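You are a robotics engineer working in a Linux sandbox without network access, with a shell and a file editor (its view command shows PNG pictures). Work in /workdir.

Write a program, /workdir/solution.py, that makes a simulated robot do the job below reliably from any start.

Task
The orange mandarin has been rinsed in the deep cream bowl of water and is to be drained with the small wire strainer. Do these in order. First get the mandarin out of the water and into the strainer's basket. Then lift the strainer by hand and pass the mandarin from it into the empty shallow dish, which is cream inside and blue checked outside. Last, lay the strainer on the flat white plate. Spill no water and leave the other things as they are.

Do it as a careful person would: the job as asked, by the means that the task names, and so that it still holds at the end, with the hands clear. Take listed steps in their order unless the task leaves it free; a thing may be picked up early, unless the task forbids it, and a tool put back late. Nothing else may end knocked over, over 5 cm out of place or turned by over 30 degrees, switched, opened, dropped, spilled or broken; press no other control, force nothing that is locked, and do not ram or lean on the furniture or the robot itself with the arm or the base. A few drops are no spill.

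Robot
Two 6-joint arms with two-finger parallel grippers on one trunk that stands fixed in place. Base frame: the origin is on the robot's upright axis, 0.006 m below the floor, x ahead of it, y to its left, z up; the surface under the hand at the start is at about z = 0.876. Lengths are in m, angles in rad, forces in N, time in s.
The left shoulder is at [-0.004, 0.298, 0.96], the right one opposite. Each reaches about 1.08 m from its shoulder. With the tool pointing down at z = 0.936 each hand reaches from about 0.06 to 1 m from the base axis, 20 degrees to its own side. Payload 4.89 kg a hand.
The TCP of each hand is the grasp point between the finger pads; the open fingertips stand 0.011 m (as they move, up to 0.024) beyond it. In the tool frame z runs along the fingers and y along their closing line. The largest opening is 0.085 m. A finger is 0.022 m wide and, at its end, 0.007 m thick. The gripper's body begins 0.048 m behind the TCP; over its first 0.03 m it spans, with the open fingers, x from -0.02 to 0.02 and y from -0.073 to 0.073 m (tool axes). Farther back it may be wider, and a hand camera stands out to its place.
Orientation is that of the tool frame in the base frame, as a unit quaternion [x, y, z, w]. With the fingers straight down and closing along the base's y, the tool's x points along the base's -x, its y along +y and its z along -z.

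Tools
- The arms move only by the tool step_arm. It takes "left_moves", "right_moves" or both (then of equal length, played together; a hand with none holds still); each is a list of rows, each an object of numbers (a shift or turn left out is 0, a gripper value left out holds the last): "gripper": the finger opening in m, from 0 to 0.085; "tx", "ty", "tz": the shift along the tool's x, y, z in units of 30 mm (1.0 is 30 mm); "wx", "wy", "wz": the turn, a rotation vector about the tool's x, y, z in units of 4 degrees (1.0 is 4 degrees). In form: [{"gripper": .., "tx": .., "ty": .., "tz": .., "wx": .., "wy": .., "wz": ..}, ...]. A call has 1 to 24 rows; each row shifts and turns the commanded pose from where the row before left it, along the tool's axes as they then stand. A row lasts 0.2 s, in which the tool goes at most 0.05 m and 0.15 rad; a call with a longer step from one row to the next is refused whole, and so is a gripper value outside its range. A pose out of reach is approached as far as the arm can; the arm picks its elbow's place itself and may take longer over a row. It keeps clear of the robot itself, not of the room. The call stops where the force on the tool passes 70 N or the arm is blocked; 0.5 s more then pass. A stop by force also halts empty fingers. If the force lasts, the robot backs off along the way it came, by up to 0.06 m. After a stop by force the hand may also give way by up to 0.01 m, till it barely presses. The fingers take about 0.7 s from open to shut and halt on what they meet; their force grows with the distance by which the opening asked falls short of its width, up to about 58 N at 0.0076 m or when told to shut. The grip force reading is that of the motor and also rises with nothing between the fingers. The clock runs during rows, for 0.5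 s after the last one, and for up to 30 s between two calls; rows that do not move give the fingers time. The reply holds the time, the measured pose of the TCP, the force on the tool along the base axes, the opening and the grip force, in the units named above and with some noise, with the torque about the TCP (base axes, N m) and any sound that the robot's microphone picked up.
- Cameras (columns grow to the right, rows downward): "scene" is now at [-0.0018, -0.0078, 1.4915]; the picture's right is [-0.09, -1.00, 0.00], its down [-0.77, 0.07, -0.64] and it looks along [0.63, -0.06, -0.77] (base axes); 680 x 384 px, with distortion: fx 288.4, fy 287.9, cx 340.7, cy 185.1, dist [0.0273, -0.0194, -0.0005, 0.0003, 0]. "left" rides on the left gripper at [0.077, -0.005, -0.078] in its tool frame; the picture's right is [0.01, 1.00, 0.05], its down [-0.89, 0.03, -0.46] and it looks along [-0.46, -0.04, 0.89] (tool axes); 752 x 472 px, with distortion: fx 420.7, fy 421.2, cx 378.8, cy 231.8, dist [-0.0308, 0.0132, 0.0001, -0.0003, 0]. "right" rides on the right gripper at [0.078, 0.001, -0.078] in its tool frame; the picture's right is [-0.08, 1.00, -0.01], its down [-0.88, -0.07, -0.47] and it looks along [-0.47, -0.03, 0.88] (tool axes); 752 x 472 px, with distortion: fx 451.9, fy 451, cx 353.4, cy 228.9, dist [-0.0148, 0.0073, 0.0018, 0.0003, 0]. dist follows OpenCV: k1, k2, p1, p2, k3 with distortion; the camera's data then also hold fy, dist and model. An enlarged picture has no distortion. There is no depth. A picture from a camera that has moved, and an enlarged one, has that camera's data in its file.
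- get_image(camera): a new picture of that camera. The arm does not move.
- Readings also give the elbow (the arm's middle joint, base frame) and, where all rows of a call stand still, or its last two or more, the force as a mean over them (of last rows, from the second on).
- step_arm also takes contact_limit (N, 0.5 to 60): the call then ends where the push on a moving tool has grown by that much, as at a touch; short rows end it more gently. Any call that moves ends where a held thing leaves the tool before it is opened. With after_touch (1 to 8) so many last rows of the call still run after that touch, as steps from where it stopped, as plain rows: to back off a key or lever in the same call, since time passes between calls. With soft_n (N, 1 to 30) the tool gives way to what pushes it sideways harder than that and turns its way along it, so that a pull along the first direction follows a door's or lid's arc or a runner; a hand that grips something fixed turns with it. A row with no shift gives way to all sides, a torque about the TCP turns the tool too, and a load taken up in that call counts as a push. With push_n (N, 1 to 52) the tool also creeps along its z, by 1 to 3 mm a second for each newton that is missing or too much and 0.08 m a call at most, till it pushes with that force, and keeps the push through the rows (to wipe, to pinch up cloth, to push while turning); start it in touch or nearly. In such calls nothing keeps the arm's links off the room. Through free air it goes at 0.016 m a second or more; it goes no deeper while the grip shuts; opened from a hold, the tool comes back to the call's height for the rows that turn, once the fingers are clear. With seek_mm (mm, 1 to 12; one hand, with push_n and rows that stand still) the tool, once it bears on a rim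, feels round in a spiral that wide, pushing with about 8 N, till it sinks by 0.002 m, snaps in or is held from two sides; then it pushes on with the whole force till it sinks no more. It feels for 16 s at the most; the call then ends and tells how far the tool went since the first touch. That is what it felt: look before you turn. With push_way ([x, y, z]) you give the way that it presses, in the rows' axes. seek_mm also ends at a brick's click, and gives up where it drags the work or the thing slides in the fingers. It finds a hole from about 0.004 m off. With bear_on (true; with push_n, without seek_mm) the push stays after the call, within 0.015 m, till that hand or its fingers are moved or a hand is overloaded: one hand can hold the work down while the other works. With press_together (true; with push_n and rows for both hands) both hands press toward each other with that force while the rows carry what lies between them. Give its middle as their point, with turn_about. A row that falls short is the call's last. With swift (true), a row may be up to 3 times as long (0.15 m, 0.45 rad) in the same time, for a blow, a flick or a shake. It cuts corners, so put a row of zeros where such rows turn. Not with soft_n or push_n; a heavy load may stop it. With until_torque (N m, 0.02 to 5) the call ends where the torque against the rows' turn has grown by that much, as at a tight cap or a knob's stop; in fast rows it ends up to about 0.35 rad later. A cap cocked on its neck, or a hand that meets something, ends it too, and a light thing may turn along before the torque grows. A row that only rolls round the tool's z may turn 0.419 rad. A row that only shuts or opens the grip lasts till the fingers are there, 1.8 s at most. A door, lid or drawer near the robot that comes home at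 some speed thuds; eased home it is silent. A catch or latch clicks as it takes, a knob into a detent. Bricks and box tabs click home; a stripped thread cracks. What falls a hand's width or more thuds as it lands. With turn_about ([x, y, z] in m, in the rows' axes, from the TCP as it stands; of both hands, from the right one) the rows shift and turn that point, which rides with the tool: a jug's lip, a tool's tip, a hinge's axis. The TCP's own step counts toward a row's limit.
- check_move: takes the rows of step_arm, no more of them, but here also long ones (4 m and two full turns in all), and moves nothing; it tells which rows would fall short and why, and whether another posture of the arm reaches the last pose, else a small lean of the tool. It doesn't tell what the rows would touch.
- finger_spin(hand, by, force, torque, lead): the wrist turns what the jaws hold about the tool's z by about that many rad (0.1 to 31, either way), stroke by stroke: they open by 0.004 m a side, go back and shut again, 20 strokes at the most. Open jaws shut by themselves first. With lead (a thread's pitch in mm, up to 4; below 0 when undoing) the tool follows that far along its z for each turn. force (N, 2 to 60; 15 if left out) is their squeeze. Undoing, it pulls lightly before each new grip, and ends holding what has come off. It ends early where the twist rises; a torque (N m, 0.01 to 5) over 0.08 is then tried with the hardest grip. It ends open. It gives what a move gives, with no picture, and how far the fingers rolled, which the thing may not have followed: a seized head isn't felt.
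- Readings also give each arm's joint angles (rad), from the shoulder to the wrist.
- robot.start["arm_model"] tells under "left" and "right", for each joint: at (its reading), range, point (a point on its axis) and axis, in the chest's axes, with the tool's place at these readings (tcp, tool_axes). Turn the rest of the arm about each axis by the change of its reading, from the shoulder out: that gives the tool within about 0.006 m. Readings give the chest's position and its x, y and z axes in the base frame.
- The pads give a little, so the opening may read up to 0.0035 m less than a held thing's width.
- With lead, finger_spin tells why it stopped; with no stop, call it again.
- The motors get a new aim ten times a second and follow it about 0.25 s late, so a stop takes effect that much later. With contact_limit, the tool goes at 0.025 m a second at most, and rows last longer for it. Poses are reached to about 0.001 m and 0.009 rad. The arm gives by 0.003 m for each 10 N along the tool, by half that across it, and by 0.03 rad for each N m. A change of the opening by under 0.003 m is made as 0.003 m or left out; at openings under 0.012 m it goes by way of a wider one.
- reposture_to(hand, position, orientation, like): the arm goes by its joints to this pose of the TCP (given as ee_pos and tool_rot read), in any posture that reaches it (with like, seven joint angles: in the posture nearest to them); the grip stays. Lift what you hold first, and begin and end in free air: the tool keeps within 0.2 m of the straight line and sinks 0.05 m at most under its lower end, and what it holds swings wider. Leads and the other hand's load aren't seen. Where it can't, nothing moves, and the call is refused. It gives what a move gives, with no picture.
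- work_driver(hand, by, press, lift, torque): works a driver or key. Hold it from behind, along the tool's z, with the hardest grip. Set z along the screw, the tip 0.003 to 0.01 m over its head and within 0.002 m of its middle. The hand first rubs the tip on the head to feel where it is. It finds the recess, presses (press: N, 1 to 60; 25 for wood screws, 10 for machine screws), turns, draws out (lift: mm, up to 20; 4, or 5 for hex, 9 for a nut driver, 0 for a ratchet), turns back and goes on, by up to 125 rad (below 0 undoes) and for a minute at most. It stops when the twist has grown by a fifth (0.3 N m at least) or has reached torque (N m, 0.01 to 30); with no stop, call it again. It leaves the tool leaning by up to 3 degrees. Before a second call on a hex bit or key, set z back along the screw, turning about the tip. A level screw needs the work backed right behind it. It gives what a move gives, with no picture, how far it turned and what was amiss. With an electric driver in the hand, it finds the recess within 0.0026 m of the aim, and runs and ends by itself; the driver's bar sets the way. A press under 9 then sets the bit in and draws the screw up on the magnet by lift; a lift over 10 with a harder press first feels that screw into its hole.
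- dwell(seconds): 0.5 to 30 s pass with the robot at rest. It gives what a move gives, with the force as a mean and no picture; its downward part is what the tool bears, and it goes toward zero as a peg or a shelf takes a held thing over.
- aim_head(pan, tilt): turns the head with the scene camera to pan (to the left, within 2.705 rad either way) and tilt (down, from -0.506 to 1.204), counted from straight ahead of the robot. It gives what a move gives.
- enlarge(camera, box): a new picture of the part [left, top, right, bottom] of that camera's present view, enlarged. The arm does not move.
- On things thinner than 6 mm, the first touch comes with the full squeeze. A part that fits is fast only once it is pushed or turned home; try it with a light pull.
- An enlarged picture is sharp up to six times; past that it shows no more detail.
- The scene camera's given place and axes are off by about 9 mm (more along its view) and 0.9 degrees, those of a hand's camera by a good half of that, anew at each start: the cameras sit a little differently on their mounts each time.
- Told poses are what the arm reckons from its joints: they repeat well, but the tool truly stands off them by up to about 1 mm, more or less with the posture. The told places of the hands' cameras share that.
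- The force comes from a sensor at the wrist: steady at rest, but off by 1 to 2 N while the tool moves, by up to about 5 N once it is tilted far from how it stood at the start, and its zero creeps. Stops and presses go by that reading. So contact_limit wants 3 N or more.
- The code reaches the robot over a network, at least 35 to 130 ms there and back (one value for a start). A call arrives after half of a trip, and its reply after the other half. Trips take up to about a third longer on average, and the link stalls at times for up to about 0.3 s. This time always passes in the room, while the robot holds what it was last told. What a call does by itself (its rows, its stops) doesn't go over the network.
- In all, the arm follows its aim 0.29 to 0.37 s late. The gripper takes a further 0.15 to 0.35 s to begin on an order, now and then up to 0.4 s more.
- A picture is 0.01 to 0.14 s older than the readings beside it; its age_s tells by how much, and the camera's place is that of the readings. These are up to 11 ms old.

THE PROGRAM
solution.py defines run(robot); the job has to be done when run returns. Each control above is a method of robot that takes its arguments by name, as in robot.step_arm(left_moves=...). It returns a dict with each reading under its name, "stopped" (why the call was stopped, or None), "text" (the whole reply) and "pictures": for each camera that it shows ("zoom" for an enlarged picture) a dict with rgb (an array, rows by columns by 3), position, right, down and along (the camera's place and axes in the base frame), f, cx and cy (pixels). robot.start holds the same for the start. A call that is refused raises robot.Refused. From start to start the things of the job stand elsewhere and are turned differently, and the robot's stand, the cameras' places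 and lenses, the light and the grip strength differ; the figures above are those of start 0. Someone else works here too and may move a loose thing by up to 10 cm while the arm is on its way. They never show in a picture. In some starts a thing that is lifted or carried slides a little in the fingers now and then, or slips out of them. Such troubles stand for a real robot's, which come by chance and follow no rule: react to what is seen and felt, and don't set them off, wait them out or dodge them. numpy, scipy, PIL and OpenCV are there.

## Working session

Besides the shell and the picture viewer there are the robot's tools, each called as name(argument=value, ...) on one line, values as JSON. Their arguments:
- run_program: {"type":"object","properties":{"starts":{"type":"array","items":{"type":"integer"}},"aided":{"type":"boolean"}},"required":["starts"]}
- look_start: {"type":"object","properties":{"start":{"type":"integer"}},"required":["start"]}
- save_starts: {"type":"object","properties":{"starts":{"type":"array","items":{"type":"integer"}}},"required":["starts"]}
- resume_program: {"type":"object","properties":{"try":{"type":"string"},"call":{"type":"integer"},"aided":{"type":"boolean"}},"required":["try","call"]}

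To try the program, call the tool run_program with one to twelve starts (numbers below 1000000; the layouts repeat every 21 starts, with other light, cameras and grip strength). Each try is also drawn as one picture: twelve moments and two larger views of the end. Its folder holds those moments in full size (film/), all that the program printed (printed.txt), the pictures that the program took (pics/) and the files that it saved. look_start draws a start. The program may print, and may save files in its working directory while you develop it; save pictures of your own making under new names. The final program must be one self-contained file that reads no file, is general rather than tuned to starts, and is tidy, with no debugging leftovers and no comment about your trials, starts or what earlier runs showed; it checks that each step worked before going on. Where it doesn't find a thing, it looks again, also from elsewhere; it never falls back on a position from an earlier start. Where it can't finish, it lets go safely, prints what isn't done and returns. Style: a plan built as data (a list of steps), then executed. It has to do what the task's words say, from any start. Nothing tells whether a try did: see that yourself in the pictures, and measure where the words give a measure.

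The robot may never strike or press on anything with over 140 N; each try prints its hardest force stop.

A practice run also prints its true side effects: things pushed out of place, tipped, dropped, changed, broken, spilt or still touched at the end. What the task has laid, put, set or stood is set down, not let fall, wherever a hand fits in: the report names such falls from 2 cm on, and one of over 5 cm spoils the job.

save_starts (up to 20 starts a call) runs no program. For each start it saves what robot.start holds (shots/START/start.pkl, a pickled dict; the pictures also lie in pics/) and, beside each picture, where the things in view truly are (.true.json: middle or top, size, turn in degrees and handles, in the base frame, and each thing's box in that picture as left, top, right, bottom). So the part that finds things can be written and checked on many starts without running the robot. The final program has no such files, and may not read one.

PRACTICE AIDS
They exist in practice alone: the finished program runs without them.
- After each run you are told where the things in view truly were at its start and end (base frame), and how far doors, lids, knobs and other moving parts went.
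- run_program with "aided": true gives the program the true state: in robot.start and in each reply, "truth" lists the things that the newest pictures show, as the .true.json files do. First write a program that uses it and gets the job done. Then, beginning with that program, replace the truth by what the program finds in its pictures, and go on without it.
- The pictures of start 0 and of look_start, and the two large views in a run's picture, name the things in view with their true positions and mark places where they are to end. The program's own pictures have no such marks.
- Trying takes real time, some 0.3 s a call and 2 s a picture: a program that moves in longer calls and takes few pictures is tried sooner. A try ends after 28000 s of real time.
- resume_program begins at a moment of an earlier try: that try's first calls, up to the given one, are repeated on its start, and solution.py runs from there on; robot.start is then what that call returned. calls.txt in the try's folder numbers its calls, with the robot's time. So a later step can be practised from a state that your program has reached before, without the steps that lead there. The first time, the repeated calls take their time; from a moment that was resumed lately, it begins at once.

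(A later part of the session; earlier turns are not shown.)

```bash
cd /workdir/dev && cat p6_job.py
```

```text
# ---------------------------------------------------------------- the job

ROUGH_LEVEL = 0.87      # the counter's height is only roughly known until it has been touched
HEADROOM = 0.115        # at this height over the counter a hand passes above the mugs,
LOW_HEADROOM = 0.05     # and at this one above the dish and the plate
FRUIT_IN_HAND = np.array([0, 0, 0.01])
HANDLE_OPENING, FRUIT_OPENING = 0.04, 0.077
FRUIT_SQUASH, FIRM_HOLD = 0.008, 10.0   # the peel gives: closing this far under its width holds it without bruising
HANDOVER_COST = 3.0     # what passing the strainer to the other hand counts against strain and crowding
CRAMPED = 1.8           # and the crowding from which the fingers don't fit beside the handle
COMPASS = np.arange(0, 360, 15) * DEG

# hover is where the hand takes its last look, way the tool poses of the action itself.
Option = namedtuple("Option", "cost hand hover way")


def cheapest(options, what):
    best = min(options, key=lambda option: option.cost, default=None)
    if best is None or not np.isfinite(best.cost):
        raise Setback(f"{what} is out of reach")
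    return best


def least_cost(options):
    return min((option.cost for option in options), default=np.inf)


def viewpoint(hands, point, distance):
    """The handiest pose from which one of these hands sees a point from above."""
    options = []
    for hand, yaw, lean in itertools.product(hands, COMPASS[::2], np.array([0, 15, 30]) * DEG):
        pose = hand.arm.pointing_at(point, yaw, lean) @ shift(*-place(hand.mount) - distance * hand.gaze)
        effort = 0.2 * np.linalg.norm(turn_between(hand.tool, pose)) + apart(place(hand.tool), place(pose))
        beyond = 20 * max(0, pose[0, 3] - 0.7)
        options.append(Option(hand.arm.strain([pose]) + effort + beyond + lean, hand, pose, []))
    return cheapest(options, "the viewpoint")


def handle_grasp(lean, skew=0.0):
    """Tool pose in the strainer's frame: across the handle, leaning toward its end, the camera over the basket."""
    depth = 0.011 + 0.006 * abs(np.sin(lean))
    return (shift(*GRIP_POINT) @ turn(HANDLE_SLOPE * Y) @ turn(skew * Z) @ turn(-lean * Y) @ turn(np.pi * X)
            @ shift(z=-depth))


def resting_tool(lying, grip):
    """Tool pose at which a thing held at grip lies so, but for a droop that the hand can't lean far enough to undo."""
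    return lying @ turn(max(0, np.arctan2(grip[2, 0], grip[0, 0]) - 35 * DEG) * Y) @ inverse(grip)


class Job:
    def __init__(self, robot):
        self.link = Link(robot)
        self.hands = [Hand(self.link, side) for side in HANDS]
        self.hand = self.hands[0]
        self.calibrated = self.level_felt = False
        self.level = ROUGH_LEVEL
        self.head_error = UNMOVED
        self.clutter = Clutter()
        self.things = {}
        self.fallen = set()
        self.mandarin_in = None

    # ---- moving

    def cross(self, hand, goal):
        """Go over the counter to a pose; a load stays low and over bare counter, where a fall does least harm."""
        def swept(way, points):
            return np.array([transform(pose, points) for pose in way])

        def exposure(way):
            harm = self.clutter.harm(heights, swept(way[1:], transform(load.pose, load.body))).mean(1)
            return CAREFUL.rows(way) @ (0.15 + np.sqrt(harm))

        def lacking(points, floors):
            return (self.level + self.clutter.lookup(floors, points) - points[..., 2]).max(1).clip(0)

        if apart(place(hand.tool), place(goal)) < 0.025 and np.linalg.norm(turn_between(hand.tool, goal)) < 0.3:
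            return hand.move([goal], CAREFUL)
        load, heights, ways = hand.load, self.clutter.heights(self.things), hand.arm.routes(hand.tool, goal)
        floors = np.clip(ndimage.maximum_filter(heights, 11) + 0.02, LOW_HEADROOM if load else HEADROOM, HEADROOM)
        for way in sorted(ways, key=exposure) if load else ways:
            lift = lacking(swept(way, hand.hull()), floors)
            if load:
                tall = np.where(heights > LOW_HEADROOM, heights, -1)
                lift = np.maximum(lift, lacking(swept(way, transform(load.pose, load.droop)), tall))
            needed = np.array(way)[:, 2, 3] + ndimage.maximum_filter(lift, 3)
            arch = np.minimum(np.maximum.accumulate(needed), np.maximum.accumulate(needed[::-1])[::-1])
            raised = [shift(z=z - pose[2, 3]) @ pose for pose, z in zip(way, arch)] + [goal]
            if np.isfinite(hand.arm.strain(raised[2:])):
                return hand.move(raised, CAREFUL if load else BRISK)
        raise Setback("the arm has no way to that pose")

    def park(self, hand):
        goal = shift(*PARKING[hand.side], ROUGH_LEVEL + 0.33) @ FINGERS_DOWN
        if np.linalg.norm(place(hand.tool) - place(goal)) > 0.02:
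            self.cross(hand, goal)

    def go(self, hand, goal):
        """Take a hand to a pose, with the other one out of its way."""
        for other in self.hands:
            if other is not hand:
                self.park(other)
        self.hand = hand
        self.cross(hand, goal)

    def rise(self, height, pace=CAREFUL):
        self.hand.move([shift(z=height) @ self.hand.tool], pace)

    def step_aside(self, distance):
        """Take the load sideways, over bare counter if there is any, to clear the view of what lies under it."""
        def cost(pose):
            body = transform(pose @ hand.load.pose, hand.load.body)
            return 0.2 * hand.arm.strain([pose]) + self.clutter.harm(heights, body).mean()

        hand, heights = self.hand, self.clutter.heights(self.things)
        bearings = heading(hand.tool) + np.array([60, 90, 120, -60, -90, -120]) * DEG
        poses = [shift(distance * np.cos(b), distance * np.sin(b)) @ hand.tool for b in bearings]
        self.cross(hand, min(poses, key=cost))

    def rate(self, hand, hover, way, hull, heights, extra=0.0):
        """An option with its cost: the arm's strain, and how hand and wrist crowd other things."""
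        cost = hand.arm.strain([shift(z=0.07) @ hover, hover, *way]) + extra
        if np.isfinite(cost):
            bodies = (np.concatenate([transform(pose, hull), hand.arm.underside(pose)]) for pose in way[::3])
            cost += max(self.clutter.risk(heights, body - self.level * Z) for body in bodies)
        return Option(cost, hand, hover, way)

    # ---- looking

    def note_mandarin(self, view, sighting):
        """Work out from a sighting what the mandarin lies in, and where."""
        def rest_in(name):
            if name == "strainer":
                return transform(self.things[name], FRUIT_SEAT), 0.016
            vessel, rim = VESSELS[name], place(self.things[name])
            return rim + (FRUIT_HALF_HEIGHT + vessel.floor - vessel.height) * Z, vessel.radius - 0.015

        def outside(name):
            rest, room = rest_in(name)
            return apart(sighting.at_height(rest[2]), rest) - room

        height, self.mandarin_in = self.level + FRUIT_HALF_HEIGHT, None
        self.things.setdefault("bowl", shift(*sighting.at_height(height)[:2], self.level + VESSELS["bowl"].height))
        for name in ("strainer", *VESSELS):
            if name in self.things and outside(name) < 0.1:
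                self.spot(view, name)
                if outside(name) < 0:
                    height, self.mandarin_in = rest_in(name)[0][2], name
                    break
        self.things["mandarin"] = shift(*sighting.at_height(height))

    def spot(self, view, name, anywhere=False):
        """Look for a thing in a picture, near its last place or anywhere; tells whether it was found."""
        guess = None if anywhere else self.things.get(name)
        region = WORK_AREA if guess is None else around(place(guess), 0.14)
        if name == "mandarin":
            sighting = find_mandarin(view, self.level + 0.035)
            if sighting:
                self.note_mandarin(view, sighting)
            return sighting is not None
        sightings, clear = orange_sightings(view), view.clear.copy()
        for sighting in sightings:
            view.hide(sighting.hull)
        if name == "strainer":
            fit = find_strainer(view, region, self.level, guess, name in self.fallen)
        else:
            others = [self.things.get(other) for other in VESSELS if other != name]
            fit = find_vessel(view, name, region, self.level, guess, others)
        view.clear = clear
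        if fit:
            self.things[name] = fit.pose
        return fit is not None

    def head_view(self, box=None):
        return View(self.link.picture("scene", box), self.head_error)

    def head_close_up(self, whole, region):
        corners = whole.project(list(itertools.product(*region, [self.level + 0.02])))
        box = np.clip([corners.min(0), corners.max(0)], 0, np.subtract(whole.rgb.shape[1::-1], 1))
        return self.head_view(box.ravel())

    def head_view_of(self, name):
        return self.head_close_up(self.head_view(), around(place(self.things[name]), 0.16))

    def head_views(self, name):
        """Enlarged pictures of parts of the counter, the likeliest for that thing first."""
        whole = self.head_view()
        self.clutter.add(whole, self.level, {})
        parts = (self.head_close_up(whole, ((0.3, 1.0), (y - 0.3, y + 0.3)))
                 for y in self.nearest_first(name, (-0.3, 0.03, 0.36)))
        if name != "strainer":
            return parts
        # Its wires are told from other things only in a close-up.
        hints = sorted((hint for part in parts for hint in strainer_hints(part, WORK_AREA, self.level)[:3]),
                       key=lambda hint: -hint[0])
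        return (self.head_close_up(whole, around(transform(pose, STRAINER_MIDDLE), 0.12)) for _, pose in hints[:5])

    def nearest_first(self, name, ys):
        last_y = self.things[name][1, 3] if name in self.things else 0.0
        return sorted(ys, key=lambda y: abs(y - last_y))

    def search_views(self, name):
        """Pictures from ever other places: the head's, again with the arm moved aside, then the hands' from above."""
        yield from self.head_views(name)
        if self.hand.load:
            for aside in np.sign(self.hand.arm.base[1]) * np.array([0.12, -0.24]):
                self.cross(self.hand, shift(-0.03, aside, 0.06) @ self.hand.tool)
                yield from self.head_views(name)
                yield self.hand_view()
            return
        self.park(self.hand)
        yield from self.head_views(name)
        for y, x in itertools.product(self.nearest_first(name, (-0.44, -0.22, 0.0, 0.22, 0.44)), (0.48, 0.76)):
            option = viewpoint(self.hands, np.array([x, y, self.level]), 0.45)
            self.go(option.hand, option.hover)
            yield self.hand_view()

    def search(self, name, views=None):
        """Find a thing anywhere; views that are passed in again go on after the picture that showed it."""
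        if not any(self.spot(view, name, anywhere=True) for view in views or self.search_views(name)):
            raise Setback(f"the {name} is nowhere to be seen")

    def hand_view(self):
        view = self.hand.view()
        if self.holding("strainer"):
            self.measure_strainer_grip(view)
            view.hide(view.project(transform(self.hand.tool @ self.hand.load.pose, BASKET_BODY)))
        elif self.holding("mandarin"):
            self.check_fruit_grip(view)
        return view

    def inspect(self, name, hands=None):
        """Measure a thing from above with an empty hand; returns the picture."""
        views = self.search_views(name)
        if name not in self.things:
            self.search(name, views)
        for _ in range(6):
            target = transform(self.things[name], STRAINER_MIDDLE) if name == "strainer" else place(self.things[name])
            option = viewpoint(hands or self.hands, target, 0.36 if name == "plate" else 0.31)
            self.go(option.hand, option.hover)
            view, before = self.hand_view(), place(self.things[name])
            if not self.spot(view, name):
                self.search(name, views)
            elif apart(before, place(self.things[name])) < 0.06:
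                self.clutter.add(view, self.level, {name: self.things[name]})
                return view
        raise Setback(f"the {name} can't be made out from above")

    def still_there(self, name):
        """Whether a new picture from the hand confirms a thing's place; None if it doesn't show the thing."""
        view, before = self.hand_view(), self.things[name]
        if not self.spot(view, name):
            return None
        now = self.things[name]
        return bool(apart(place(before), place(now)) < 0.007 and abs(wrap(heading(now) - heading(before))) < 8 * DEG)

    def close_in(self, name, options):
        """Hover at the best option for a thing, following the thing if it has moved; returns that option."""
        views = self.search_views(name)
        for _ in range(6):
            rated = options()
            best = cheapest(rated, f"the {name}")
            self.go(best.hand, best.hover)
            confirmed = self.still_there(name)
            if confirmed:
                refined = next(new for old, new in zip(rated, options()) if old is best)
                if np.isfinite(refined.cost):
                    return refined
            elif confirmed is None:
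                self.rise(0.1)
                if not self.spot(self.hand_view(), name):
                    self.search(name, views)
        raise Setback(f"the {name} isn't where it was seen")

    # ---- what the hand holds

    def holding(self, name):
        return self.hand.load is not None and self.hand.load.name == name

    def lost(self, name):
        pose = self.hand.tool @ self.hand.load.pose
        self.things[name], self.hand.load = shift(z=self.level + 0.06 - pose[2, 3]) @ pose, None
        self.fallen.add(name)
        return Setback(f"the {name} is no longer in the hand")

    def check_fruit_grip(self, view):
        hand = self.hand
        if hand.squeeze < 1.5 and not self.shows_orange(view, place(hand.tool @ hand.load.pose)):
            raise self.lost("mandarin")

    def measure_strainer_grip(self, view):
        hand = self.hand
        if hand.opening < 0.004:
            raise self.lost("strainer")
        guess = hand.tool @ hand.load.pose
        pose = find_held_strainer(view, guess)
        if pose is not None and np.linalg.norm(place(pose) - place(guess)) > 0.007:
            hand.load = hand.load._replace(pose=inverse(hand.tool) @ pose)

    @staticmethod
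    def shows_orange(view, centre):
        """Whether the picture is orange where a mandarin at that place would be; None if it is out of view."""
        pixels = view.project(centre + np.concatenate([circle(r, 12)[:, 0] for r in (0.018, 0.023)])
                              @ view.camera[:3, :3].T)
        shown = view.shows(pixels)
        return bool(view.sample(view.orange, pixels)[shown].mean() > 0.5) if shown.sum() > 1 else None
< truncated lines 308-393 >
...ions that the loaded hand reaches with little turning."""
        roll = self.hand.arm.posture(self.hand.tool)[1]
        return [o._replace(cost=o.cost + 0.15 * abs(self.hand.arm.posture(o.hover)[1] - roll)) for o in options]

    # ---- handling the strainer

    def grip_handle(self, options):
        self.hand.set_opening(HANDLE_OPENING)
        option = self.close_in("strainer", options)
        hand, grasp = option.hand, option.way[0]
        hand.reach_into(grasp, 0.04, "handle")
        if not self.still_there("strainer"):
            raise Setback("the handle isn't between the fingers")
        hand.play([{"gripper": float(opening)} for opening in np.arange(HANDLE_OPENING - 0.004, 0.013, -0.004)])
        hand.set_opening(0)
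        if not 0.008 < hand.opening < 0.026:
            raise Setback("the fingers missed the handle")
        held = inverse(hand.tool) @ self.things.pop("strainer") @ shift(*GRIP_POINT)
        pitch = np.arctan2(held[2, 0], held[0, 0])
        squared = shift(held[0, 3], 0, held[2, 3]) @ turn(np.pi * X) @ turn(pitch * Y) @ shift(*-GRIP_POINT)
        hand.load = Load("strainer", squared, STRAINER_BODY, BASKET_DROOP)
        self.rise(0.025, SLOW)

    def draw_clear(self):
        """Draw the empty strainer away from what it lies against, with the fingertips in its basket."""
        def room_after(pull):
            heights = self.clutter.heights(self.things)
            beside_grip = self.clutter.lookup(self.clutter.room(heights), transform(strainer, GRIP_POINT) + pull)
            track = transform(strainer, STRAINER_BODY) + np.linspace(0.25 * pull, pull, 4)[:, None]
            return beside_grip - 0.3 * self.clutter.harm(heights, track).mean()

        hand, strainer = self.hand, self.things["strainer"]
        pull = max((transform(turn(yaw * Z), 0.045 * X) for yaw in COMPASS), key=room_after)
        dip = min((hand.arm.pointing_at(place(strainer), yaw, 0) for yaw in COMPASS), key=lambda p: hand.arm.strain([p]))
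        hand.set_opening(0)
        self.go(hand, shift(z=0.06) @ dip)
        hand.move([dip, shift(*1.3 * pull) @ dip, shift(*pull) @ dip], SLOW, contact_limit=4)
        self.rise(0.06, GENTLE)

    def set_down(self, rest):
        """Lower the load toward the tool pose at which it should rest, and let go where it touches."""
        hand, name = self.hand, self.hand.load.name
        hand.move([shift(z=hand.tool[2, 3] - rest[2, 3]) @ rest, shift(z=0.02) @ rest], SLOW, contact_limit=4)
        hand.lower_to_touch(shift(z=-0.008) @ rest)
        self.things[name], hand.load = hand.tool @ hand.load.pose, None
        self.fallen.discard(name)
        self.let_go(HANDLE_OPENING if name == "strainer" else FRUIT_OPENING)

    def let_go(self, opening):
        hand = self.hand
        hand.play([{"gripper": float(value)} for value in np.arange(hand.opening + 0.003, opening, 0.004)])
        hand.set_opening(opening)
        hand.move([hand.tool @ shift(z=-0.03)], SLOW)
        self.rise(0.05)

    def set_on_counter(self, taker):
        """Set the load down on a bare stretch where the taker can grasp it, planning anew if it slides on the way."""
        hand = self.hand
        for _ in range(3):
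            load = hand.load
            option = cheapest(self.nearest_turn(self.counter_rests(hand, taker)), "a bare stretch of the counter")
            self.go(hand, option.hover)
            self.hand_view()
            if hand.load is load:
                break
        self.set_down(option.way[0])

    # ---- the steps

    def get_ready(self):
        self.link.call("aim_head", pan=0.0, tilt=0.82)
        for hand in self.hands:
            hand.set_opening(0.085)
            self.park(hand)
            for _ in range(3):
                if hand.calibrate():
                    break
                hand.move([shift(0.02, -0.15 * hand.tool[1, 3], -0.03) @ hand.tool], BRISK)
            else:
                raise Setback(f"the {hand.side} camera doesn't show the fingers clearly")
        self.calibrated = True

    def look_for_mandarin(self):
        self.search("mandarin")

    def touch_counter(self):
        merit = np.minimum(self.clutter.room(self.clutter.heights(self.things)), 0.13)
        merit -= 0.1 * self.clutter.distances(place(self.things["bowl"]))
        spot = self.clutter.cells[np.unravel_index(merit.argmax(), merit.shape)]
        pose = shift(*spot[:2], ROUGH_LEVEL + fingertip_reach(0.018)) @ FINGERS_DOWN
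        hand = min(self.hands, key=lambda h: apart(h.arm.base, spot))
        hand.set_opening(0.018)
        self.go(hand, shift(z=HEADROOM) @ pose)
        hand.move([shift(z=0.025) @ pose], SLOW, contact_limit=4)
        if not hand.lower_to_touch(shift(z=-0.03) @ pose):
            raise Setback("the counter wasn't felt")
        level = hand.tool[2, 3] - fingertip_reach(hand.opening)
        self.things = {name: shift(z=level - self.level) @ pose for name, pose in self.things.items()}
        self.level, self.level_felt = level, True
        self.rise(0.06)

    def survey(self):
        """Turn the head camera's told axes to where the hand sees the mandarin, then find the other things."""
        from_above = self.inspect("mandarin")
        self.park(self.hand)
        centre = place(self.things["mandarin"])
        sighting = find_mandarin(self.head_view_of("mandarin"), centre[2])
        if sighting:
            swing = turn(np.cross(sighting.ray, unit(centre - sighting.origin)))
            self.head_error = shift(*sighting.origin) @ swing @ shift(*-sighting.origin) @ self.head_error
        self.clutter = Clutter()
        self.clutter.add(from_above, self.level, {})
        for name in ("dish", "plate", "strainer"):
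            self.search(name)

    def take_mandarin(self):
        def whole_cost(hand):
            return least_cost(self.fruit_grasps(hand)) + least_cost(self.seatings(hand, FRUIT_IN_HAND))

        self.free_hand()
        self.inspect("strainer")
        if not self.mandarin_found():
            self.search("mandarin")
        hand = min(self.hands, key=whole_cost)
        hand.set_opening(FRUIT_OPENING)
        self.inspect("mandarin", [hand])
        grasp = self.close_in("mandarin", lambda: self.fruit_grasps(hand)).way[0]
        hand.reach_into(grasp, 0.06, "mandarin")
        for opening in np.arange(2 * FRUIT_RADIUS - FRUIT_SQUASH, 0.04, -0.003):
            hand.set_opening(opening)
            if hand.squeeze > FIRM_HOLD:
                break
        else:
            raise Setback("the fingers missed the mandarin")
        held = shift(*place(inverse(hand.tool) @ self.things.pop("mandarin"))) @ turn(np.pi * X)
        hand.load = Load("mandarin", held, FRUIT_BODY, FRUIT_BODY - 0.02 * Z)
        self.rise(0.06, SLOW)

    def seat_mandarin(self):
        hand = self.hand
        seat = self.close_in("strainer", lambda: self.nearest_turn(self.seatings(hand, place(hand.load.pose)))).way[0]
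        hand.move([shift(z=0.035) @ seat, shift(z=0.016) @ seat], SLOW, contact_limit=4)
        if not self.still_there("strainer"):
            raise Setback("the basket isn't under the mandarin")
        hand.lower_to_touch(seat)
        self.things["mandarin"], hand.load = shift(*place(hand.tool @ hand.load.pose)), None
        self.let_go(FRUIT_OPENING)

    def lift_strainer(self):
        def grasps(hand):
            return self.handle_grasps(hand, (25, 30, 35, 40), 35)

        def whole_cost(hand):
            best = min(grasps(hand), key=lambda option: option.cost)
            grip = inverse(best.way[0]) @ self.things["strainer"]
            to_plate = min(least_cost(self.layings(hand, grip)), HANDOVER_COST)
            return best.cost + least_cost(self.pourings(hand, grip)) + to_plate

        hand = min(self.hands, key=whole_cost)
        if hand is not self.hand:
            self.inspect("strainer", [hand])
        self.grip_handle(lambda: grasps(hand))
        self.things.pop("mandarin", None)

    def tip_mandarin(self):
        hand = self.hand
        option = self.close_in("dish", lambda: self.nearest_turn(self.pourings(hand, hand.load.pose)))
        if not self.mandarin_in_lifted_basket():
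            raise Setback("the mandarin has left the basket on the way")
        first = option.way[0]
        hand.move([shift(z=0.05) @ first], GENTLE)
        if self.still_there("dish") is False:
            raise Setback("the dish isn't under the basket")
        hand.move([shift(z=0.012) @ first], SLOW, contact_limit=4)
        if not hand.lower_to_touch(shift(z=-0.012) @ first):
            raise Setback("the floor of the dish wasn't felt")
        error = hand.tool[2, 3] - first[2, 3]
        way = [shift(z=error + 0.003) @ pose for pose in option.way]
        hand.move(way[:1], SLOW)
        hand.follow(way, Pace(0.005, 0.025), contact_limit=8)
        hand.move([shift(z=0.06) @ hand.tool], SLOW)
        hand.move([shift(z=0.035) @ option.hover], CAREFUL)
        self.step_aside(0.12)

    def ready_strainer(self):
        """Get the strainer into a hand that reaches the plate, by way of the counter."""
        def grasps():
            return self.handle_grasps(taker, (-15, 0, 15, 25, 35), 15)

        if self.strainer_can_reach_plate():
            return
        taker = self.plate_hand()
        if self.holding("strainer"):
            self.set_on_counter(taker)
        self.inspect("strainer", [taker])
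        if CRAMPED < least_cost(grasps()) and abs(self.things["strainer"][2, 3] - self.level - STRAINER_LYING[2, 3]) < 0.01:
            self.draw_clear()
            self.inspect("strainer", [taker])
        self.grip_handle(grasps)

    def lay_strainer(self):
        hand = self.hand
        self.set_down(self.close_in("plate", lambda: self.nearest_turn(self.layings(hand, hand.load.pose))).way[0])

    def withdraw(self):
        for hand in self.hands:
            self.park(hand)

    # ---- their checks

    def cameras_ready(self):
        return self.calibrated

    def mandarin_found(self):
        return "mandarin" in self.things

    def counter_felt(self):
        return self.level_felt

    def things_found(self):
        return all(name in self.things for name in ("strainer", *VESSELS))

    def mandarin_in_hand(self):
        if self.holding("mandarin"):
            self.hand_view()
        return self.holding("mandarin")

    def mandarin_in_basket(self):
        self.free_hand_of("strainer")
        return not self.hand.load and self.spot(self.inspect("strainer"), "mandarin") and self.mandarin_in == "strainer"

    def mandarin_in_lifted_basket(self):
        if not self.holding("strainer"):
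            return False
        view = self.hand.view()
        self.measure_strainer_grip(view)
        seat = transform(self.hand.tool @ self.hand.load.pose, FRUIT_SEAT)
        seen = self.shows_orange(view, seat)
        return self.shows_orange(View(self.link.picture("scene")), seat) if seen is None else seen

    def mandarin_in_dish(self):
        return not self.mandarin_in_lifted_basket() and self.dish_shows_mandarin(self.hand_view())

    def dish_shows_mandarin(self, first_view):
        self.mandarin_in = None
        views = itertools.chain([first_view], self.search_views("dish"))
        return any(self.spot(view, "mandarin") for view in views) and self.mandarin_in == "dish"

    def plate_hand(self):
        if "plate" not in self.things:
            self.search("plate")
        return min(self.hands, key=lambda hand: apart(hand.arm.base, place(self.things["plate"])))

    def strainer_can_reach_plate(self):
        if not self.holding("strainer"):
            return False
        self.hand_view()
        bearable = np.inf if self.hand is self.plate_hand() else HANDOVER_COST
        return least_cost(self.layings(self.hand, self.hand.load.pose)) < bearable

    def strainer_on_plate(self):
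        if self.hand.load or self.mandarin_in != "dish" or not self.spot(self.inspect("plate"), "strainer"):
            return False
        return apart(transform(self.things["strainer"], -0.04 * X), place(self.things["plate"])) < 0.04

    def all_in_place(self):
        hands_clear = all(hand.tool[2, 3] > self.level + 2 * HEADROOM for hand in self.hands)
        return hands_clear and self.dish_shows_mandarin(self.head_view_of("dish"))

    # ---- after a setback

    def back_off(self):
        """Get the hand up into free air, keeping only what it is known to hold."""
        hand = self.hand
        if not hand.load and hand.squeeze > 2:
            hand.set_opening(hand.opening + 0.02)
        height = self.level + HEADROOM - transform(hand.tool, hand.hull())[:, 2].min()
        if height > 0:
            self.rise(height, GENTLE)

    def free_hand_of(self, name):
        if self.holding(name):
            self.free_hand()

    def free_hand(self):
        for hand in self.hands:
            if hand.load:
                self.hand = hand
                self.set_on_counter(hand)


# ---------------------------------------------------------------- the plan

Step = namedtuple("Step", "name act check")

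PLAN = [
    Step("get ready", Job.get_ready, Job.cameras_ready),
    Step("find the mandarin", Job.look_for_mandarin, Job.mandarin_found),
    Step("feel the height of the counter", Job.touch_counter, Job.counter_felt),
    Step("find the other things", Job.survey, Job.things_found),
    Step("take the mandarin", Job.take_mandarin, Job.mandarin_in_hand),
    Step("set the mandarin in the basket", Job.seat_mandarin, Job.mandarin_in_basket),
    Step("lift the strainer", Job.lift_strainer, Job.mandarin_in_lifted_basket),
    Step("tip the mandarin into the dish", Job.tip_mandarin, Job.mandarin_in_dish),
    Step("take the strainer in a hand that reaches the plate", Job.ready_strainer, Job.strainer_can_reach_plate),
    Step("lay the strainer on the plate", Job.lay_strainer, Job.strainer_on_plate),
    Step("withdraw the hands", Job.withdraw, Job.all_in_place),
]
MAX_SETBACKS = 8


def attempt(action, job):
    """Run an action or a check; a setback is reported and counts as failure."""
    try:
        return action(job)
    except Setback as setback:
        print(f"Setback: {setback}")
        return False


def run(robot):
    job = Job(robot)
    index = setbacks = 0
    while index < len(PLAN) and setbacks < MAX_SETBACKS:
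        step = PLAN[index]
        print(f"step: {step.name}")
        if attempt(step.act, job) is False:
            attempt(Job.back_off, job)
        if not attempt(step.check, job):
            setbacks += 1
            # Go on after the latest step whose result still holds.
            index = next((i for i in reversed(range(index)) if attempt(PLAN[i].check, job)), -1)
        index += 1
    if index == len(PLAN):
        print("Done.")
        return
    for action in (Job.back_off, Job.free_hand, Job.withdraw):
        attempt(action, job)
    print("Not done: " + "; ".join(step.name for step in PLAN[index:-1] or PLAN[-1:]))
```

```bash
cd /workdir/dev && sed -n 305,396p p6_job.py
```

```text
                              @ view.camera[:3, :3].T)
        shown = view.shows(pixels)
        return bool(view.sample(view.orange, pixels)[shown].mean() > 0.5) if shown.sum() > 1 else None

    # ---- ways of doing each thing

    def fruit_grasps(self, hand):
        centre, heights = place(self.things["mandarin"]), self.clutter.heights(self.things)
        hull, options = np.concatenate(hand_parts(FRUIT_OPENING)), []
        heights[self.clutter.distances(centre) < 0.05] = 0
        if self.mandarin_in:
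            off_middle = (centre - place(self.things[self.mandarin_in]))[:2]
            heights[self.clutter.distances(place(self.things[self.mandarin_in])) < 0.11] = 0
        for yaw, lean in itertools.product(COMPASS, (0, 12 * DEG)):
            grasp = hand.arm.pointing_at(centre, yaw, lean) @ shift(*-FRUIT_IN_HAND)
            to_wall = 100 * abs(grasp[:2, 1] @ off_middle) if self.mandarin_in else 0
            options.append(self.rate(hand, grasp @ shift(z=-0.085), [grasp], hull, heights, 8 * lean + to_wall))
        return options

    def seatings(self, hand, middle):
        """Ways to set the mandarin, held at middle in the tool's frame, into the basket."""
        strainer, heights = self.things["strainer"], self.clutter.heights(self.things)
        over_rim = max(FRUIT_SEAT[2], fingertip_reach(2 * FRUIT_RADIUS) - middle[2] + 0.003)
        upright = np.cross(Z, strainer[2, :3])
        hull, options = np.concatenate(hand_parts(FRUIT_OPENING)), []
        for yaw, share in itertools.product(COMPASS, (0, 1)):
            facing = turn(share * upright) @ turn(yaw * Z) @ FINGERS_DOWN
            seat = strainer @ shift(z=over_rim) @ facing @ shift(*-middle)
            askew = (0.5 + 2 * share) * np.sin(yaw) ** 2 + share
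            options.append(self.rate(hand, shift(z=0.05) @ seat @ shift(-0.02), [seat], hull, heights, askew))
        return options

    def handle_grasps(self, hand, leans, favourite):
        strainer, heights = self.things["strainer"], self.clutter.heights(self.things)
        unrolled = strainer @ turn(-np.arctan2(strainer[2, 1], strainer[2, 2]) * X)
        hull, options = np.concatenate(hand_parts(HANDLE_OPENING)), []
        for lean, skew in itertools.product(leans, (0, -8, 8, -16, 16)):
            grasp = unrolled @ handle_grasp(lean * DEG, skew * DEG)
            grasp[2, 3] += max(0, self.level - transform(grasp, hull)[:, 2].min())
            options.append(self.rate(hand, grasp @ shift(z=-0.06), [grasp], hull, heights,
                                     0.05 * abs(lean - favourite) + 0.25 * abs(skew)))
        return options

    def pourings(self, hand, grip):
        """Ways to tip the basket over its nose, skimming the dish's floor, with the strainer held at grip."""
        dish, heights = VESSELS["dish"], self.clutter.heights(self.things)
        centre = place(self.things["dish"]) - dish.height * Z
        heights[heights == dish.height] = 0
        hull = np.concatenate(hand_parts(0.018) + [transform(grip, STRAINER_BODY)])
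        way = []
        for tilt in np.arange(25, 86, 5) * DEG:
            tool = shift(np.interp(tilt, (25 * DEG, 60 * DEG), (-0.012, -0.038))) @ turn(tilt * Y) @ inverse(grip)
            points = transform(tool, hull)
            surface = np.interp(np.hypot(points[:, 0], points[:, 1]), (0.033, dish.radius), (dish.floor, dish.height))
            way.append(shift(z=(surface - points[:, 2]).max() + 0.004) @ tool)
        hover = shift(0.045, 0, LOW_HEADROOM + 0.045) @ inverse(grip)
        options = []
        for spin in (shift(*centre) @ turn(yaw * Z) for yaw in COMPASS):
            hemmed_in = np.mean(self.clutter.lookup(heights, transform(spin, np.outer((0.09, 0.12, 0.16), X))) != 0)
            options.append(self.rate(hand, spin @ hover, [spin @ pose for pose in way], hull, heights, 0.6 * hemmed_in))
        return options

    def layings(self, hand, grip):
        """Ways to lay the strainer across the plate: the basket in its hollow, the handle on its rim."""
        plate, heights = VESSELS["plate"], self.clutter.heights(self.things)
        centre = place(self.things["plate"]) + (plate.floor - plate.height) * Z
        heights[heights == plate.height] = 0
        hull = np.concatenate(hand_parts(HANDLE_OPENING) + [transform(grip, STRAINER_BODY)])
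        rests = [resting_tool(shift(*centre) @ turn(yaw * Z) @ shift(0.04, 0, 0.038) @ turn(-9.5 * DEG * Y), grip)
                 for yaw in COMPASS]
        return [self.rate(hand, shift(z=0.09) @ rest, [rest], hull, heights) for rest in rests]

    def counter_rests(self, hand, taker):
        """Ways to set the load down on the counter, near by, so that the taker can grasp it."""
        load, here, heights = hand.load, place(hand.tool), self.clutter.heights(self.things)
        spots = self.clutter.cells[::8, ::8][self.clutter.room(heights)[::8, ::8] > 0.08]
        heights = ndimage.maximum_filter(np.abs(heights), 13)
        hull = np.concatenate(hand_parts(HANDLE_OPENING) + [transform(load.pose, load.body)])
        posture = shift(*-STRAINER_MIDDLE) @ STRAINER_LYING if load.name == "strainer" else shift(z=FRUIT_HALF_HEIGHT)
        options = []
        for spot, yaw in itertools.product(sorted(spots, key=lambda p: apart(p, here))[:36], COMPASS[::2]):
            lying = shift(*spot[:2], self.level) @ turn(yaw * Z) @ posture
            rest, regrasp = resting_tool(lying, load.pose), lying @ handle_grasp(15 * DEG)
            bother = 2 * taker.arm.strain([shift(z=0.13) @ regrasp, regrasp]) + 3 * apart(spot, here)
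            options.append(self.rate(hand, shift(z=0.06) @ rest, [rest], hull, heights, bother))
        return options

    def nearest_turn(self, options):
        """Favour the options that the loaded hand reaches with little turning."""
        roll = self.hand.arm.posture(self.hand.tool)[1]
        return [o._replace(cost=o.cost + 0.15 * abs(self.hand.arm.posture(o.hover)[1] - roll)) for o in options]
```

```bash
cd /workdir/dev && cat p1_geom.py p2_shapes.py p3_view.py
```

```text
"""Drain a mandarin: bowl of water -> strainer -> dish, then lay the strainer on the plate.

Things are found by fitting their outlines to the pictures, first from the head and then from a hand just before
it acts; heights are found by touch. PLAN, at the end, lists the steps, each with the check that it worked.
"""
import itertools
from collections import namedtuple

import cv2
import numpy as np
from scipy import ndimage
from scipy.optimize import least_squares
from scipy.spatial.transform import Rotation

X, Y, Z = np.eye(3)
UNMOVED = np.eye(4)
DEG = np.pi / 180
HANDS = ("left", "right")


# ---------------------------------------------------------------- geometry
# Poses are 4 x 4 matrices; lengths are in m and angles in rad.

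def unit(v):
    return v / (np.linalg.norm(v, axis=-1, keepdims=True) + 1e-12)


def wrap(angle):
    return (angle + np.pi) % (2 * np.pi) - np.pi


def make_pose(position=(0, 0, 0), rotation=None):
    pose = np.eye(4)
    pose[:3, 3] = position
    if rotation is not None:
        pose[:3, :3] = rotation
    return pose


def shift(x=0.0, y=0.0, z=0.0):
    return make_pose((x, y, z))


def turn(rotvec):
    return make_pose(rotation=cv2.Rodrigues(np.asarray(rotvec, float))[0])


def inverse(pose):
    back = pose[:3, :3].T
    return make_pose(-back @ pose[:3, 3], back)


def place(pose):
    return pose[:3, 3]


def heading(pose):
    return np.arctan2(pose[1, 0], pose[0, 0])


def transform(pose, points):
    return np.asarray(points) @ pose[:3, :3].T + pose[:3, 3]


def turn_between(a, b):
    """Rotation vector from pose a to pose b, in the axes of a."""
    return Rotation.from_matrix(a[:3, :3].T @ b[:3, :3]).as_rotvec()


def apart(a, b):
    """Horizontal distance between two points."""
    return float(np.hypot(a[0] - b[0], a[1] - b[1]))


# ---------------------------------------------------------------- shapes
# An outline is an array of short strokes (n x 2 x 3) in the thing's own frame.

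def polyline(corners, spacing):
    strokes = []
    for a, b in zip(corners, corners[1:]):
        n = max(1, round(np.linalg.norm(np.subtract(b, a)) / spacing))
        points = np.linspace(a, b, n + 1)
        strokes += zip(points, points[1:])
    return np.array(strokes)


def circle(radius, n=48):
    angles = np.linspace(0, 2 * np.pi, n + 1)
    return polyline(radius * np.stack([np.cos(angles), np.sin(angles), 0 * angles], 1), 1.0)


def mirrored(*parts):
    half = np.concatenate(parts)
    return np.concatenate([half, half * [1, -1, 1]])


OPEN_FINGERS = mirrored(*(polyline(edge, spacing) for edge, spacing in (
    ([(-0.006, 0.0427, 0.0104), (0.006, 0.0427, 0.0104)], 0.002),
    ([(-0.011, 0.0427, 0.005), (-0.011, 0.0427, -0.016)], 0.003),
    ([(0.010, 0.0432, 0.0084), (0.010, 0.0488, 0.0084)], 0.0007),
    ([(0.011, 0.0493, 0.006), (0.011, 0.0493, -0.020)], 0.003),
    ([(0.011, 0.0442, 0.006), (0.011, 0.0442, -0.020)], 0.005),
    ([(0.011, 0.0427, 0.006), (0.011, 0.0427, -0.020)], 0.005))))

# The strainer's frame lies in the middle of its rim: z out of the basket, the handle along -x.
BASKET_RADIUS = 0.0337
STRAINER_HANDLE = mirrored(polyline([(-0.037, 0.0097, -0.0015), (-0.056, 0.0061, -0.0015), (-0.134, 0.008, -0.0005),
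                                     (-0.1405, 0.0057, -0.0005), (-0.143, 0, -0.0005)], 0.005))
STRAINER_EAR = mirrored(polyline([(0.037, 0.0073, -0.003), (0.0435, 0.0067, -0.003), (0.0465, 0.004, -0.003),
                                  (0.0465, 0, -0.003)], 0.005))
HANDLE_FLANKS = np.array(list(itertools.product(np.arange(-0.15, -0.07, 0.008), (-0.027, -0.021, 0.021, 0.027), [0])))
STRAINER = np.concatenate([circle(BASKET_RADIUS, 36), STRAINER_HANDLE, STRAINER_EAR])
STRAINER_CLOSE_UP = np.concatenate([circle(BASKET_RADIUS - 0.002, 36), circle(BASKET_RADIUS + 0.002, 36),
                                    STRAINER_HANDLE, STRAINER_EAR])
BASKET_BODY = np.concatenate([circle(radius, 12)[:, 0] - depth * Z for radius, depth in (
    (0.036, -0.002), (0.036, 0.004), (0.030, 0.018), (0.025, 0.028), (0.016, 0.035), (0.004, 0.037))])
STRAINER_BODY = np.concatenate([BASKET_BODY, STRAINER_HANDLE[::2, 1] - 0.001 * Z, STRAINER_EAR[:, 1] - 0.001 * Z])
STRAINER_MIDDLE = np.array([-0.045, 0, 0])
GRIP_POINT = np.array([-0.072, 0, -0.001])
# Where the basket would swing to if the handle turned between the pads.
BASKET_DROOP = np.concatenate([transform(turn(angle * DEG * Y), BASKET_BODY - GRIP_POINT) + GRIP_POINT
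                               for angle in (30, 60)])
HANDLE_SLOPE = 14 * DEG
STRAINER_LYING = shift(z=0.038) @ turn(-HANDLE_SLOPE * Y)

Vessel = namedtuple("Vessel", "radius height floor")
VESSELS = {"bowl": Vessel(0.0747, 0.066, 0.008),
           "dish": Vessel(0.066, 0.030, 0.004),
           "plate": Vessel(0.095, 0.020, 0.006)}
FRUIT_RADIUS, FRUIT_HALF_HEIGHT = 0.031, 0.023
FRUIT_SEAT = np.array([0, 0, 0.011])
FRUIT_BODY = np.concatenate([circle(0.03, 8)[:, 0], circle(0.018, 8)[:, 0] - FRUIT_HALF_HEIGHT * Z])


def fingertip_reach(opening):
    """How far the fingertips stand beyond the TCP."""
    return float(np.interp(opening, (0.018, 0.04, 0.06, 0.075, 0.085), (0.024, 0.0224, 0.019, 0.015, 0.011)))


def hand_parts(opening):
    """Corner points, in the tool's frame, of each finger, each linkage, the palm and the camera."""
    def slab(x, y, z):
        return list(itertools.product(x, y, [z]))

    half, tip, pad = opening / 2, fingertip_reach(opening), (-0.011, 0.011)
    finger = np.array(slab(pad, (half, half + 0.008), tip) + slab(pad, (half, half + 0.015), tip - 0.02)
                      + slab(pad, (half, half + 0.015), tip - 0.04))
    link = np.array(slab(pad, (half, half + 0.03), tip - 0.042)
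                    + slab((-0.02, 0.02), (half, 0.06 + 0.3 * half), -0.045))
    palm = np.concatenate([circle(0.043, 6)[:, 0] + depth * Z for depth in (-0.075, -0.14)])
    camera = np.array([corner for z in (-0.07, -0.11) for corner in slab((0.06, 0.11), (-0.022, 0.022), z)])
    return [finger, finger * [1, -1, 1], link, link * [1, -1, 1], palm, camera]


# ---------------------------------------------------------------- pictures

def paint_hull(image, pixels, value, margin):
    hull = cv2.convexHull(np.clip(pixels, -5000, 5000).astype(np.int32).reshape(-1, 1, 2))
    cv2.fillConvexPoly(image, hull, value)
    cv2.polylines(image, [hull], True, value, 2 * int(margin) + 1)


class View:
    """A picture with its camera, whose told pose is corrected by a motion in the base frame."""

    def __init__(self, picture, correction=UNMOVED):
        self.rgb = np.asarray(picture["rgb"], np.float32)
        axes = Rotation.from_matrix(np.array([picture[k] for k in ("right", "down", "along")]).T)
        self.camera = correction @ make_pose(picture["position"], axes.as_matrix())
        self.focal = np.array([picture["f"], picture.get("fy", picture["f"])])
        self.centre = np.array([picture["cx"], picture["cy"]])
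        self.dist = np.array(picture.get("dist", np.zeros(5)), float)
        tone = cv2.GaussianBlur(np.log(self.rgb + 0.3 * np.median(self.rgb) + 5), (0, 0), 0.9)
        gx, gy = cv2.Sobel(tone, -1, 1, 0), cv2.Sobel(tone, -1, 0, 1)
        power = (gx * gx + gy * gy).sum(2) + 1e-9
        # Edge contrast in units of the picture's grain, and edge direction as a doubled angle.
        self.contrast = np.sqrt(power) / max(float(np.sqrt(np.median(power))), 0.02)
        self.edginess = self.contrast ** 2 / (self.contrast ** 2 + 12)
        self.direction = np.dstack([(gx * gx - gy * gy).sum(2), 2 * (gx * gy).sum(2)]) / power[..., None]
        self.colour = self.white_balanced()
        red, green, blue = np.moveaxis(self.colour, 2, 0)
        self.hue = (green - blue) / np.maximum(red - blue, 0.01)
        orange = (blue < 0.47 * red) & (self.hue > 0.17) & (self.hue < 0.72) & (red > 0.25)
        self.orange = cv2.morphologyEx(orange.astype(np.uint8), cv2.MORPH_OPEN, np.ones((3, 3)))
        self.clear = np.pad(np.ones(np.subtract(orange.shape, 6), np.uint8), 3)

    def white_balanced(self):
        """The picture, scaled so that its usual pale colour is (1, 1, 1)."""
        smooth = cv2.GaussianBlur(self.rgb, (0, 0), 1.0) + 1
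        some = smooth.reshape(-1, 3)[::7]
        pale = (some.min(1) > 0.55 * some.max(1)) & (some.mean(1) > 0.5 * some.mean())
        return smooth / np.median(some[pale] if pale.any() else some, 0)

    def project(self, points):
        local = transform(inverse(self.camera), points)
        depth = np.maximum(local[..., 2], 1e-3)
        x, y = local[..., 0] / depth, local[..., 1] / depth
        k1, k2, p1, p2, k3 = self.dist
        r2 = np.minimum(x * x + y * y, 2.5)
        gain = 1 + r2 * (k1 + r2 * (k2 + r2 * k3))
        return np.stack([x * gain + 2 * p1 * x * y + p2 * (r2 + 2 * x * x),
                         y * gain + 2 * p2 * x * y + p1 * (r2 + 2 * y * y)], -1) * self.focal + self.centre

    def rays(self, pixels):
        bent = ((np.asarray(pixels, float) - self.centre) / self.focal).reshape(-1, 1, 2)
        flat = cv2.undistortPoints(bent, np.eye(3), self.dist)[:, 0]
        return unit(np.column_stack([flat, np.ones(len(flat))])) @ self.camera[:3, :3].T

    def pixels_per_metre(self, point):
        return self.focal[0] / max(transform(inverse(self.camera), point)[2], 0.05)

    def hide(self, pixels):
        """Mark the hull of these pixels as covered by something near."""
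        paint_hull(self.clear, pixels, 0, 2)

    def shows(self, pixels):
        return self.sample(self.clear, pixels) > 0

    @staticmethod
    def sample(image, pixels):
        """Values of an image at pixels (... x n x 2); zero outside the picture."""
        grid = pixels.reshape(-1, pixels.shape[-2], 2).astype(np.float32)
        values = [cv2.remap(image, grid[i:i + 30000], None, cv2.INTER_LINEAR) for i in range(0, len(grid), 30000)]
        return np.concatenate(values).reshape(pixels.shape[:-1] + image.shape[2:])

    def edges(self, blur, levelled):
        """Field of oriented edges; levelled, every clear edge counts the same."""
        weight = self.edginess if levelled else self.contrast
        return cv2.GaussianBlur(self.direction * weight[..., None], (0, 0), max(blur, 0.3))

    def mean_at(self, image, points):
        """Mean of an image where these points (... x n x 3) show in it."""
        return self.sample(image, self.project(points)).mean(-1)

    def strokes(self, outline):
        """Middles and normals, in the picture, of an outline's strokes."""
        ends = self.project(outline)
        along = unit(ends[..., 1, :] - ends[..., 0, :])
        return ends.mean(-2), along[..., ::-1] * [1, -1]

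    def response(self, field, pixels, normals):
        value = self.sample(field, pixels)
        nx, ny = normals[..., 0], normals[..., 1]
        return value[..., 0] * (nx * nx - ny * ny) + value[..., 1] * 2 * nx * ny


Fit = namedtuple("Fit", "pose scale support")


def fit_outline(view, outline, guess, spread, reach=0.006, width=0.001):
    """Pull an outline onto the picture's edges.

    spread tells how far the guess may be off: shift (3) and turn (3) in its own axes, and scale.
    The result's support is the share of the visible strokes that then lie on an edge.
    """
    spread = np.array(spread, float)
    zoom = view.pixels_per_metre(place(guess))
    field = view.edges(width * zoom, levelled=False)
    slack = max(1.0, 0.8 * width * zoom)

    def posed(x):
        d = x * spread
        return guess @ shift(*d[:3]) @ turn(d[3:6]), 1 + d[6]

    def strokes(x):
        pose, scale = posed(x)
        return view.strokes(transform(pose, outline * scale))

    def nearest_edges(x, span):
        middles, normals = strokes(x)
        offsets = np.linspace(-1, 1, 41) * max(span * zoom, 3 * slack)
        profile = view.response(field, middles[:, None] + offsets[:, None] * normals[:, None], normals[:, None])
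        crest = (profile[:, 1:-1] >= profile[:, :-2]) & (profile[:, 1:-1] > profile[:, 2:])
        profile = np.maximum(profile[:, 1:-1] * crest, 0)
        best = (np.sqrt(profile) * np.exp(-(offsets[1:-1] / offsets[-1]) ** 2)).argmax(1)
        weight = np.clip((profile[np.arange(len(best)), best] - 1.0) / 2.0, 0, 1) * view.shows(middles)
        return middles, normals, offsets[best + 1], weight

    x = np.zeros(7)
    for span in (reach, reach * 0.6, reach * 0.35, reach * 0.2):
        middles, normals, gaps, weight = nearest_edges(x, span)

        def misfit(trial):
            miss = (((strokes(trial)[0] - middles) * normals).sum(1) - gaps) / max(slack, 0.25 * span * zoom)
            return np.concatenate([weight * np.sign(miss) * np.sqrt(np.log1p(4 * miss * miss)), trial])

        x = least_squares(misfit, x, max_nfev=15).x
    middles, _, gaps, weight = nearest_edges(x, 0.0)
    shown = max(view.shows(middles).sum(), len(outline) / 4)
    return Fit(*posed(x), float((weight * (np.abs(gaps) < 1.6 * slack)).sum() / shown))


def mounting_error(view, tool):
    """Correction of a hand camera's told pose, in the tool's frame, from where it sees the open fingers."""
    field, across = view.edges(2.0, levelled=True), np.arange(-0.016, 0.0161, 0.001)
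    guesses = []
    for depth in np.arange(-0.03, 0.0301, 0.002):
        shifts = np.array(list(itertools.product(across, across, [depth]))) @ (inverse(tool) @ view.camera)[:3, :3].T
        scores = view.response(field, *view.strokes(transform(tool, OPEN_FINGERS + shifts[:, None, None]))).mean(1)
        guesses.append((scores.max(), tuple(shifts[scores.argmax()])))
    spread = (0.005,) * 3 + (0.3 * DEG,) * 3 + (0,)
    fits = [fit_outline(view, OPEN_FINGERS, tool @ shift(*guess), spread, 0.0015, 0.0001)
            for _, guess in sorted(guesses)[-3:]]
    fit = max(fits, key=lambda fit: fit.support)
    return inverse(fit.pose) @ tool, fit.support
```

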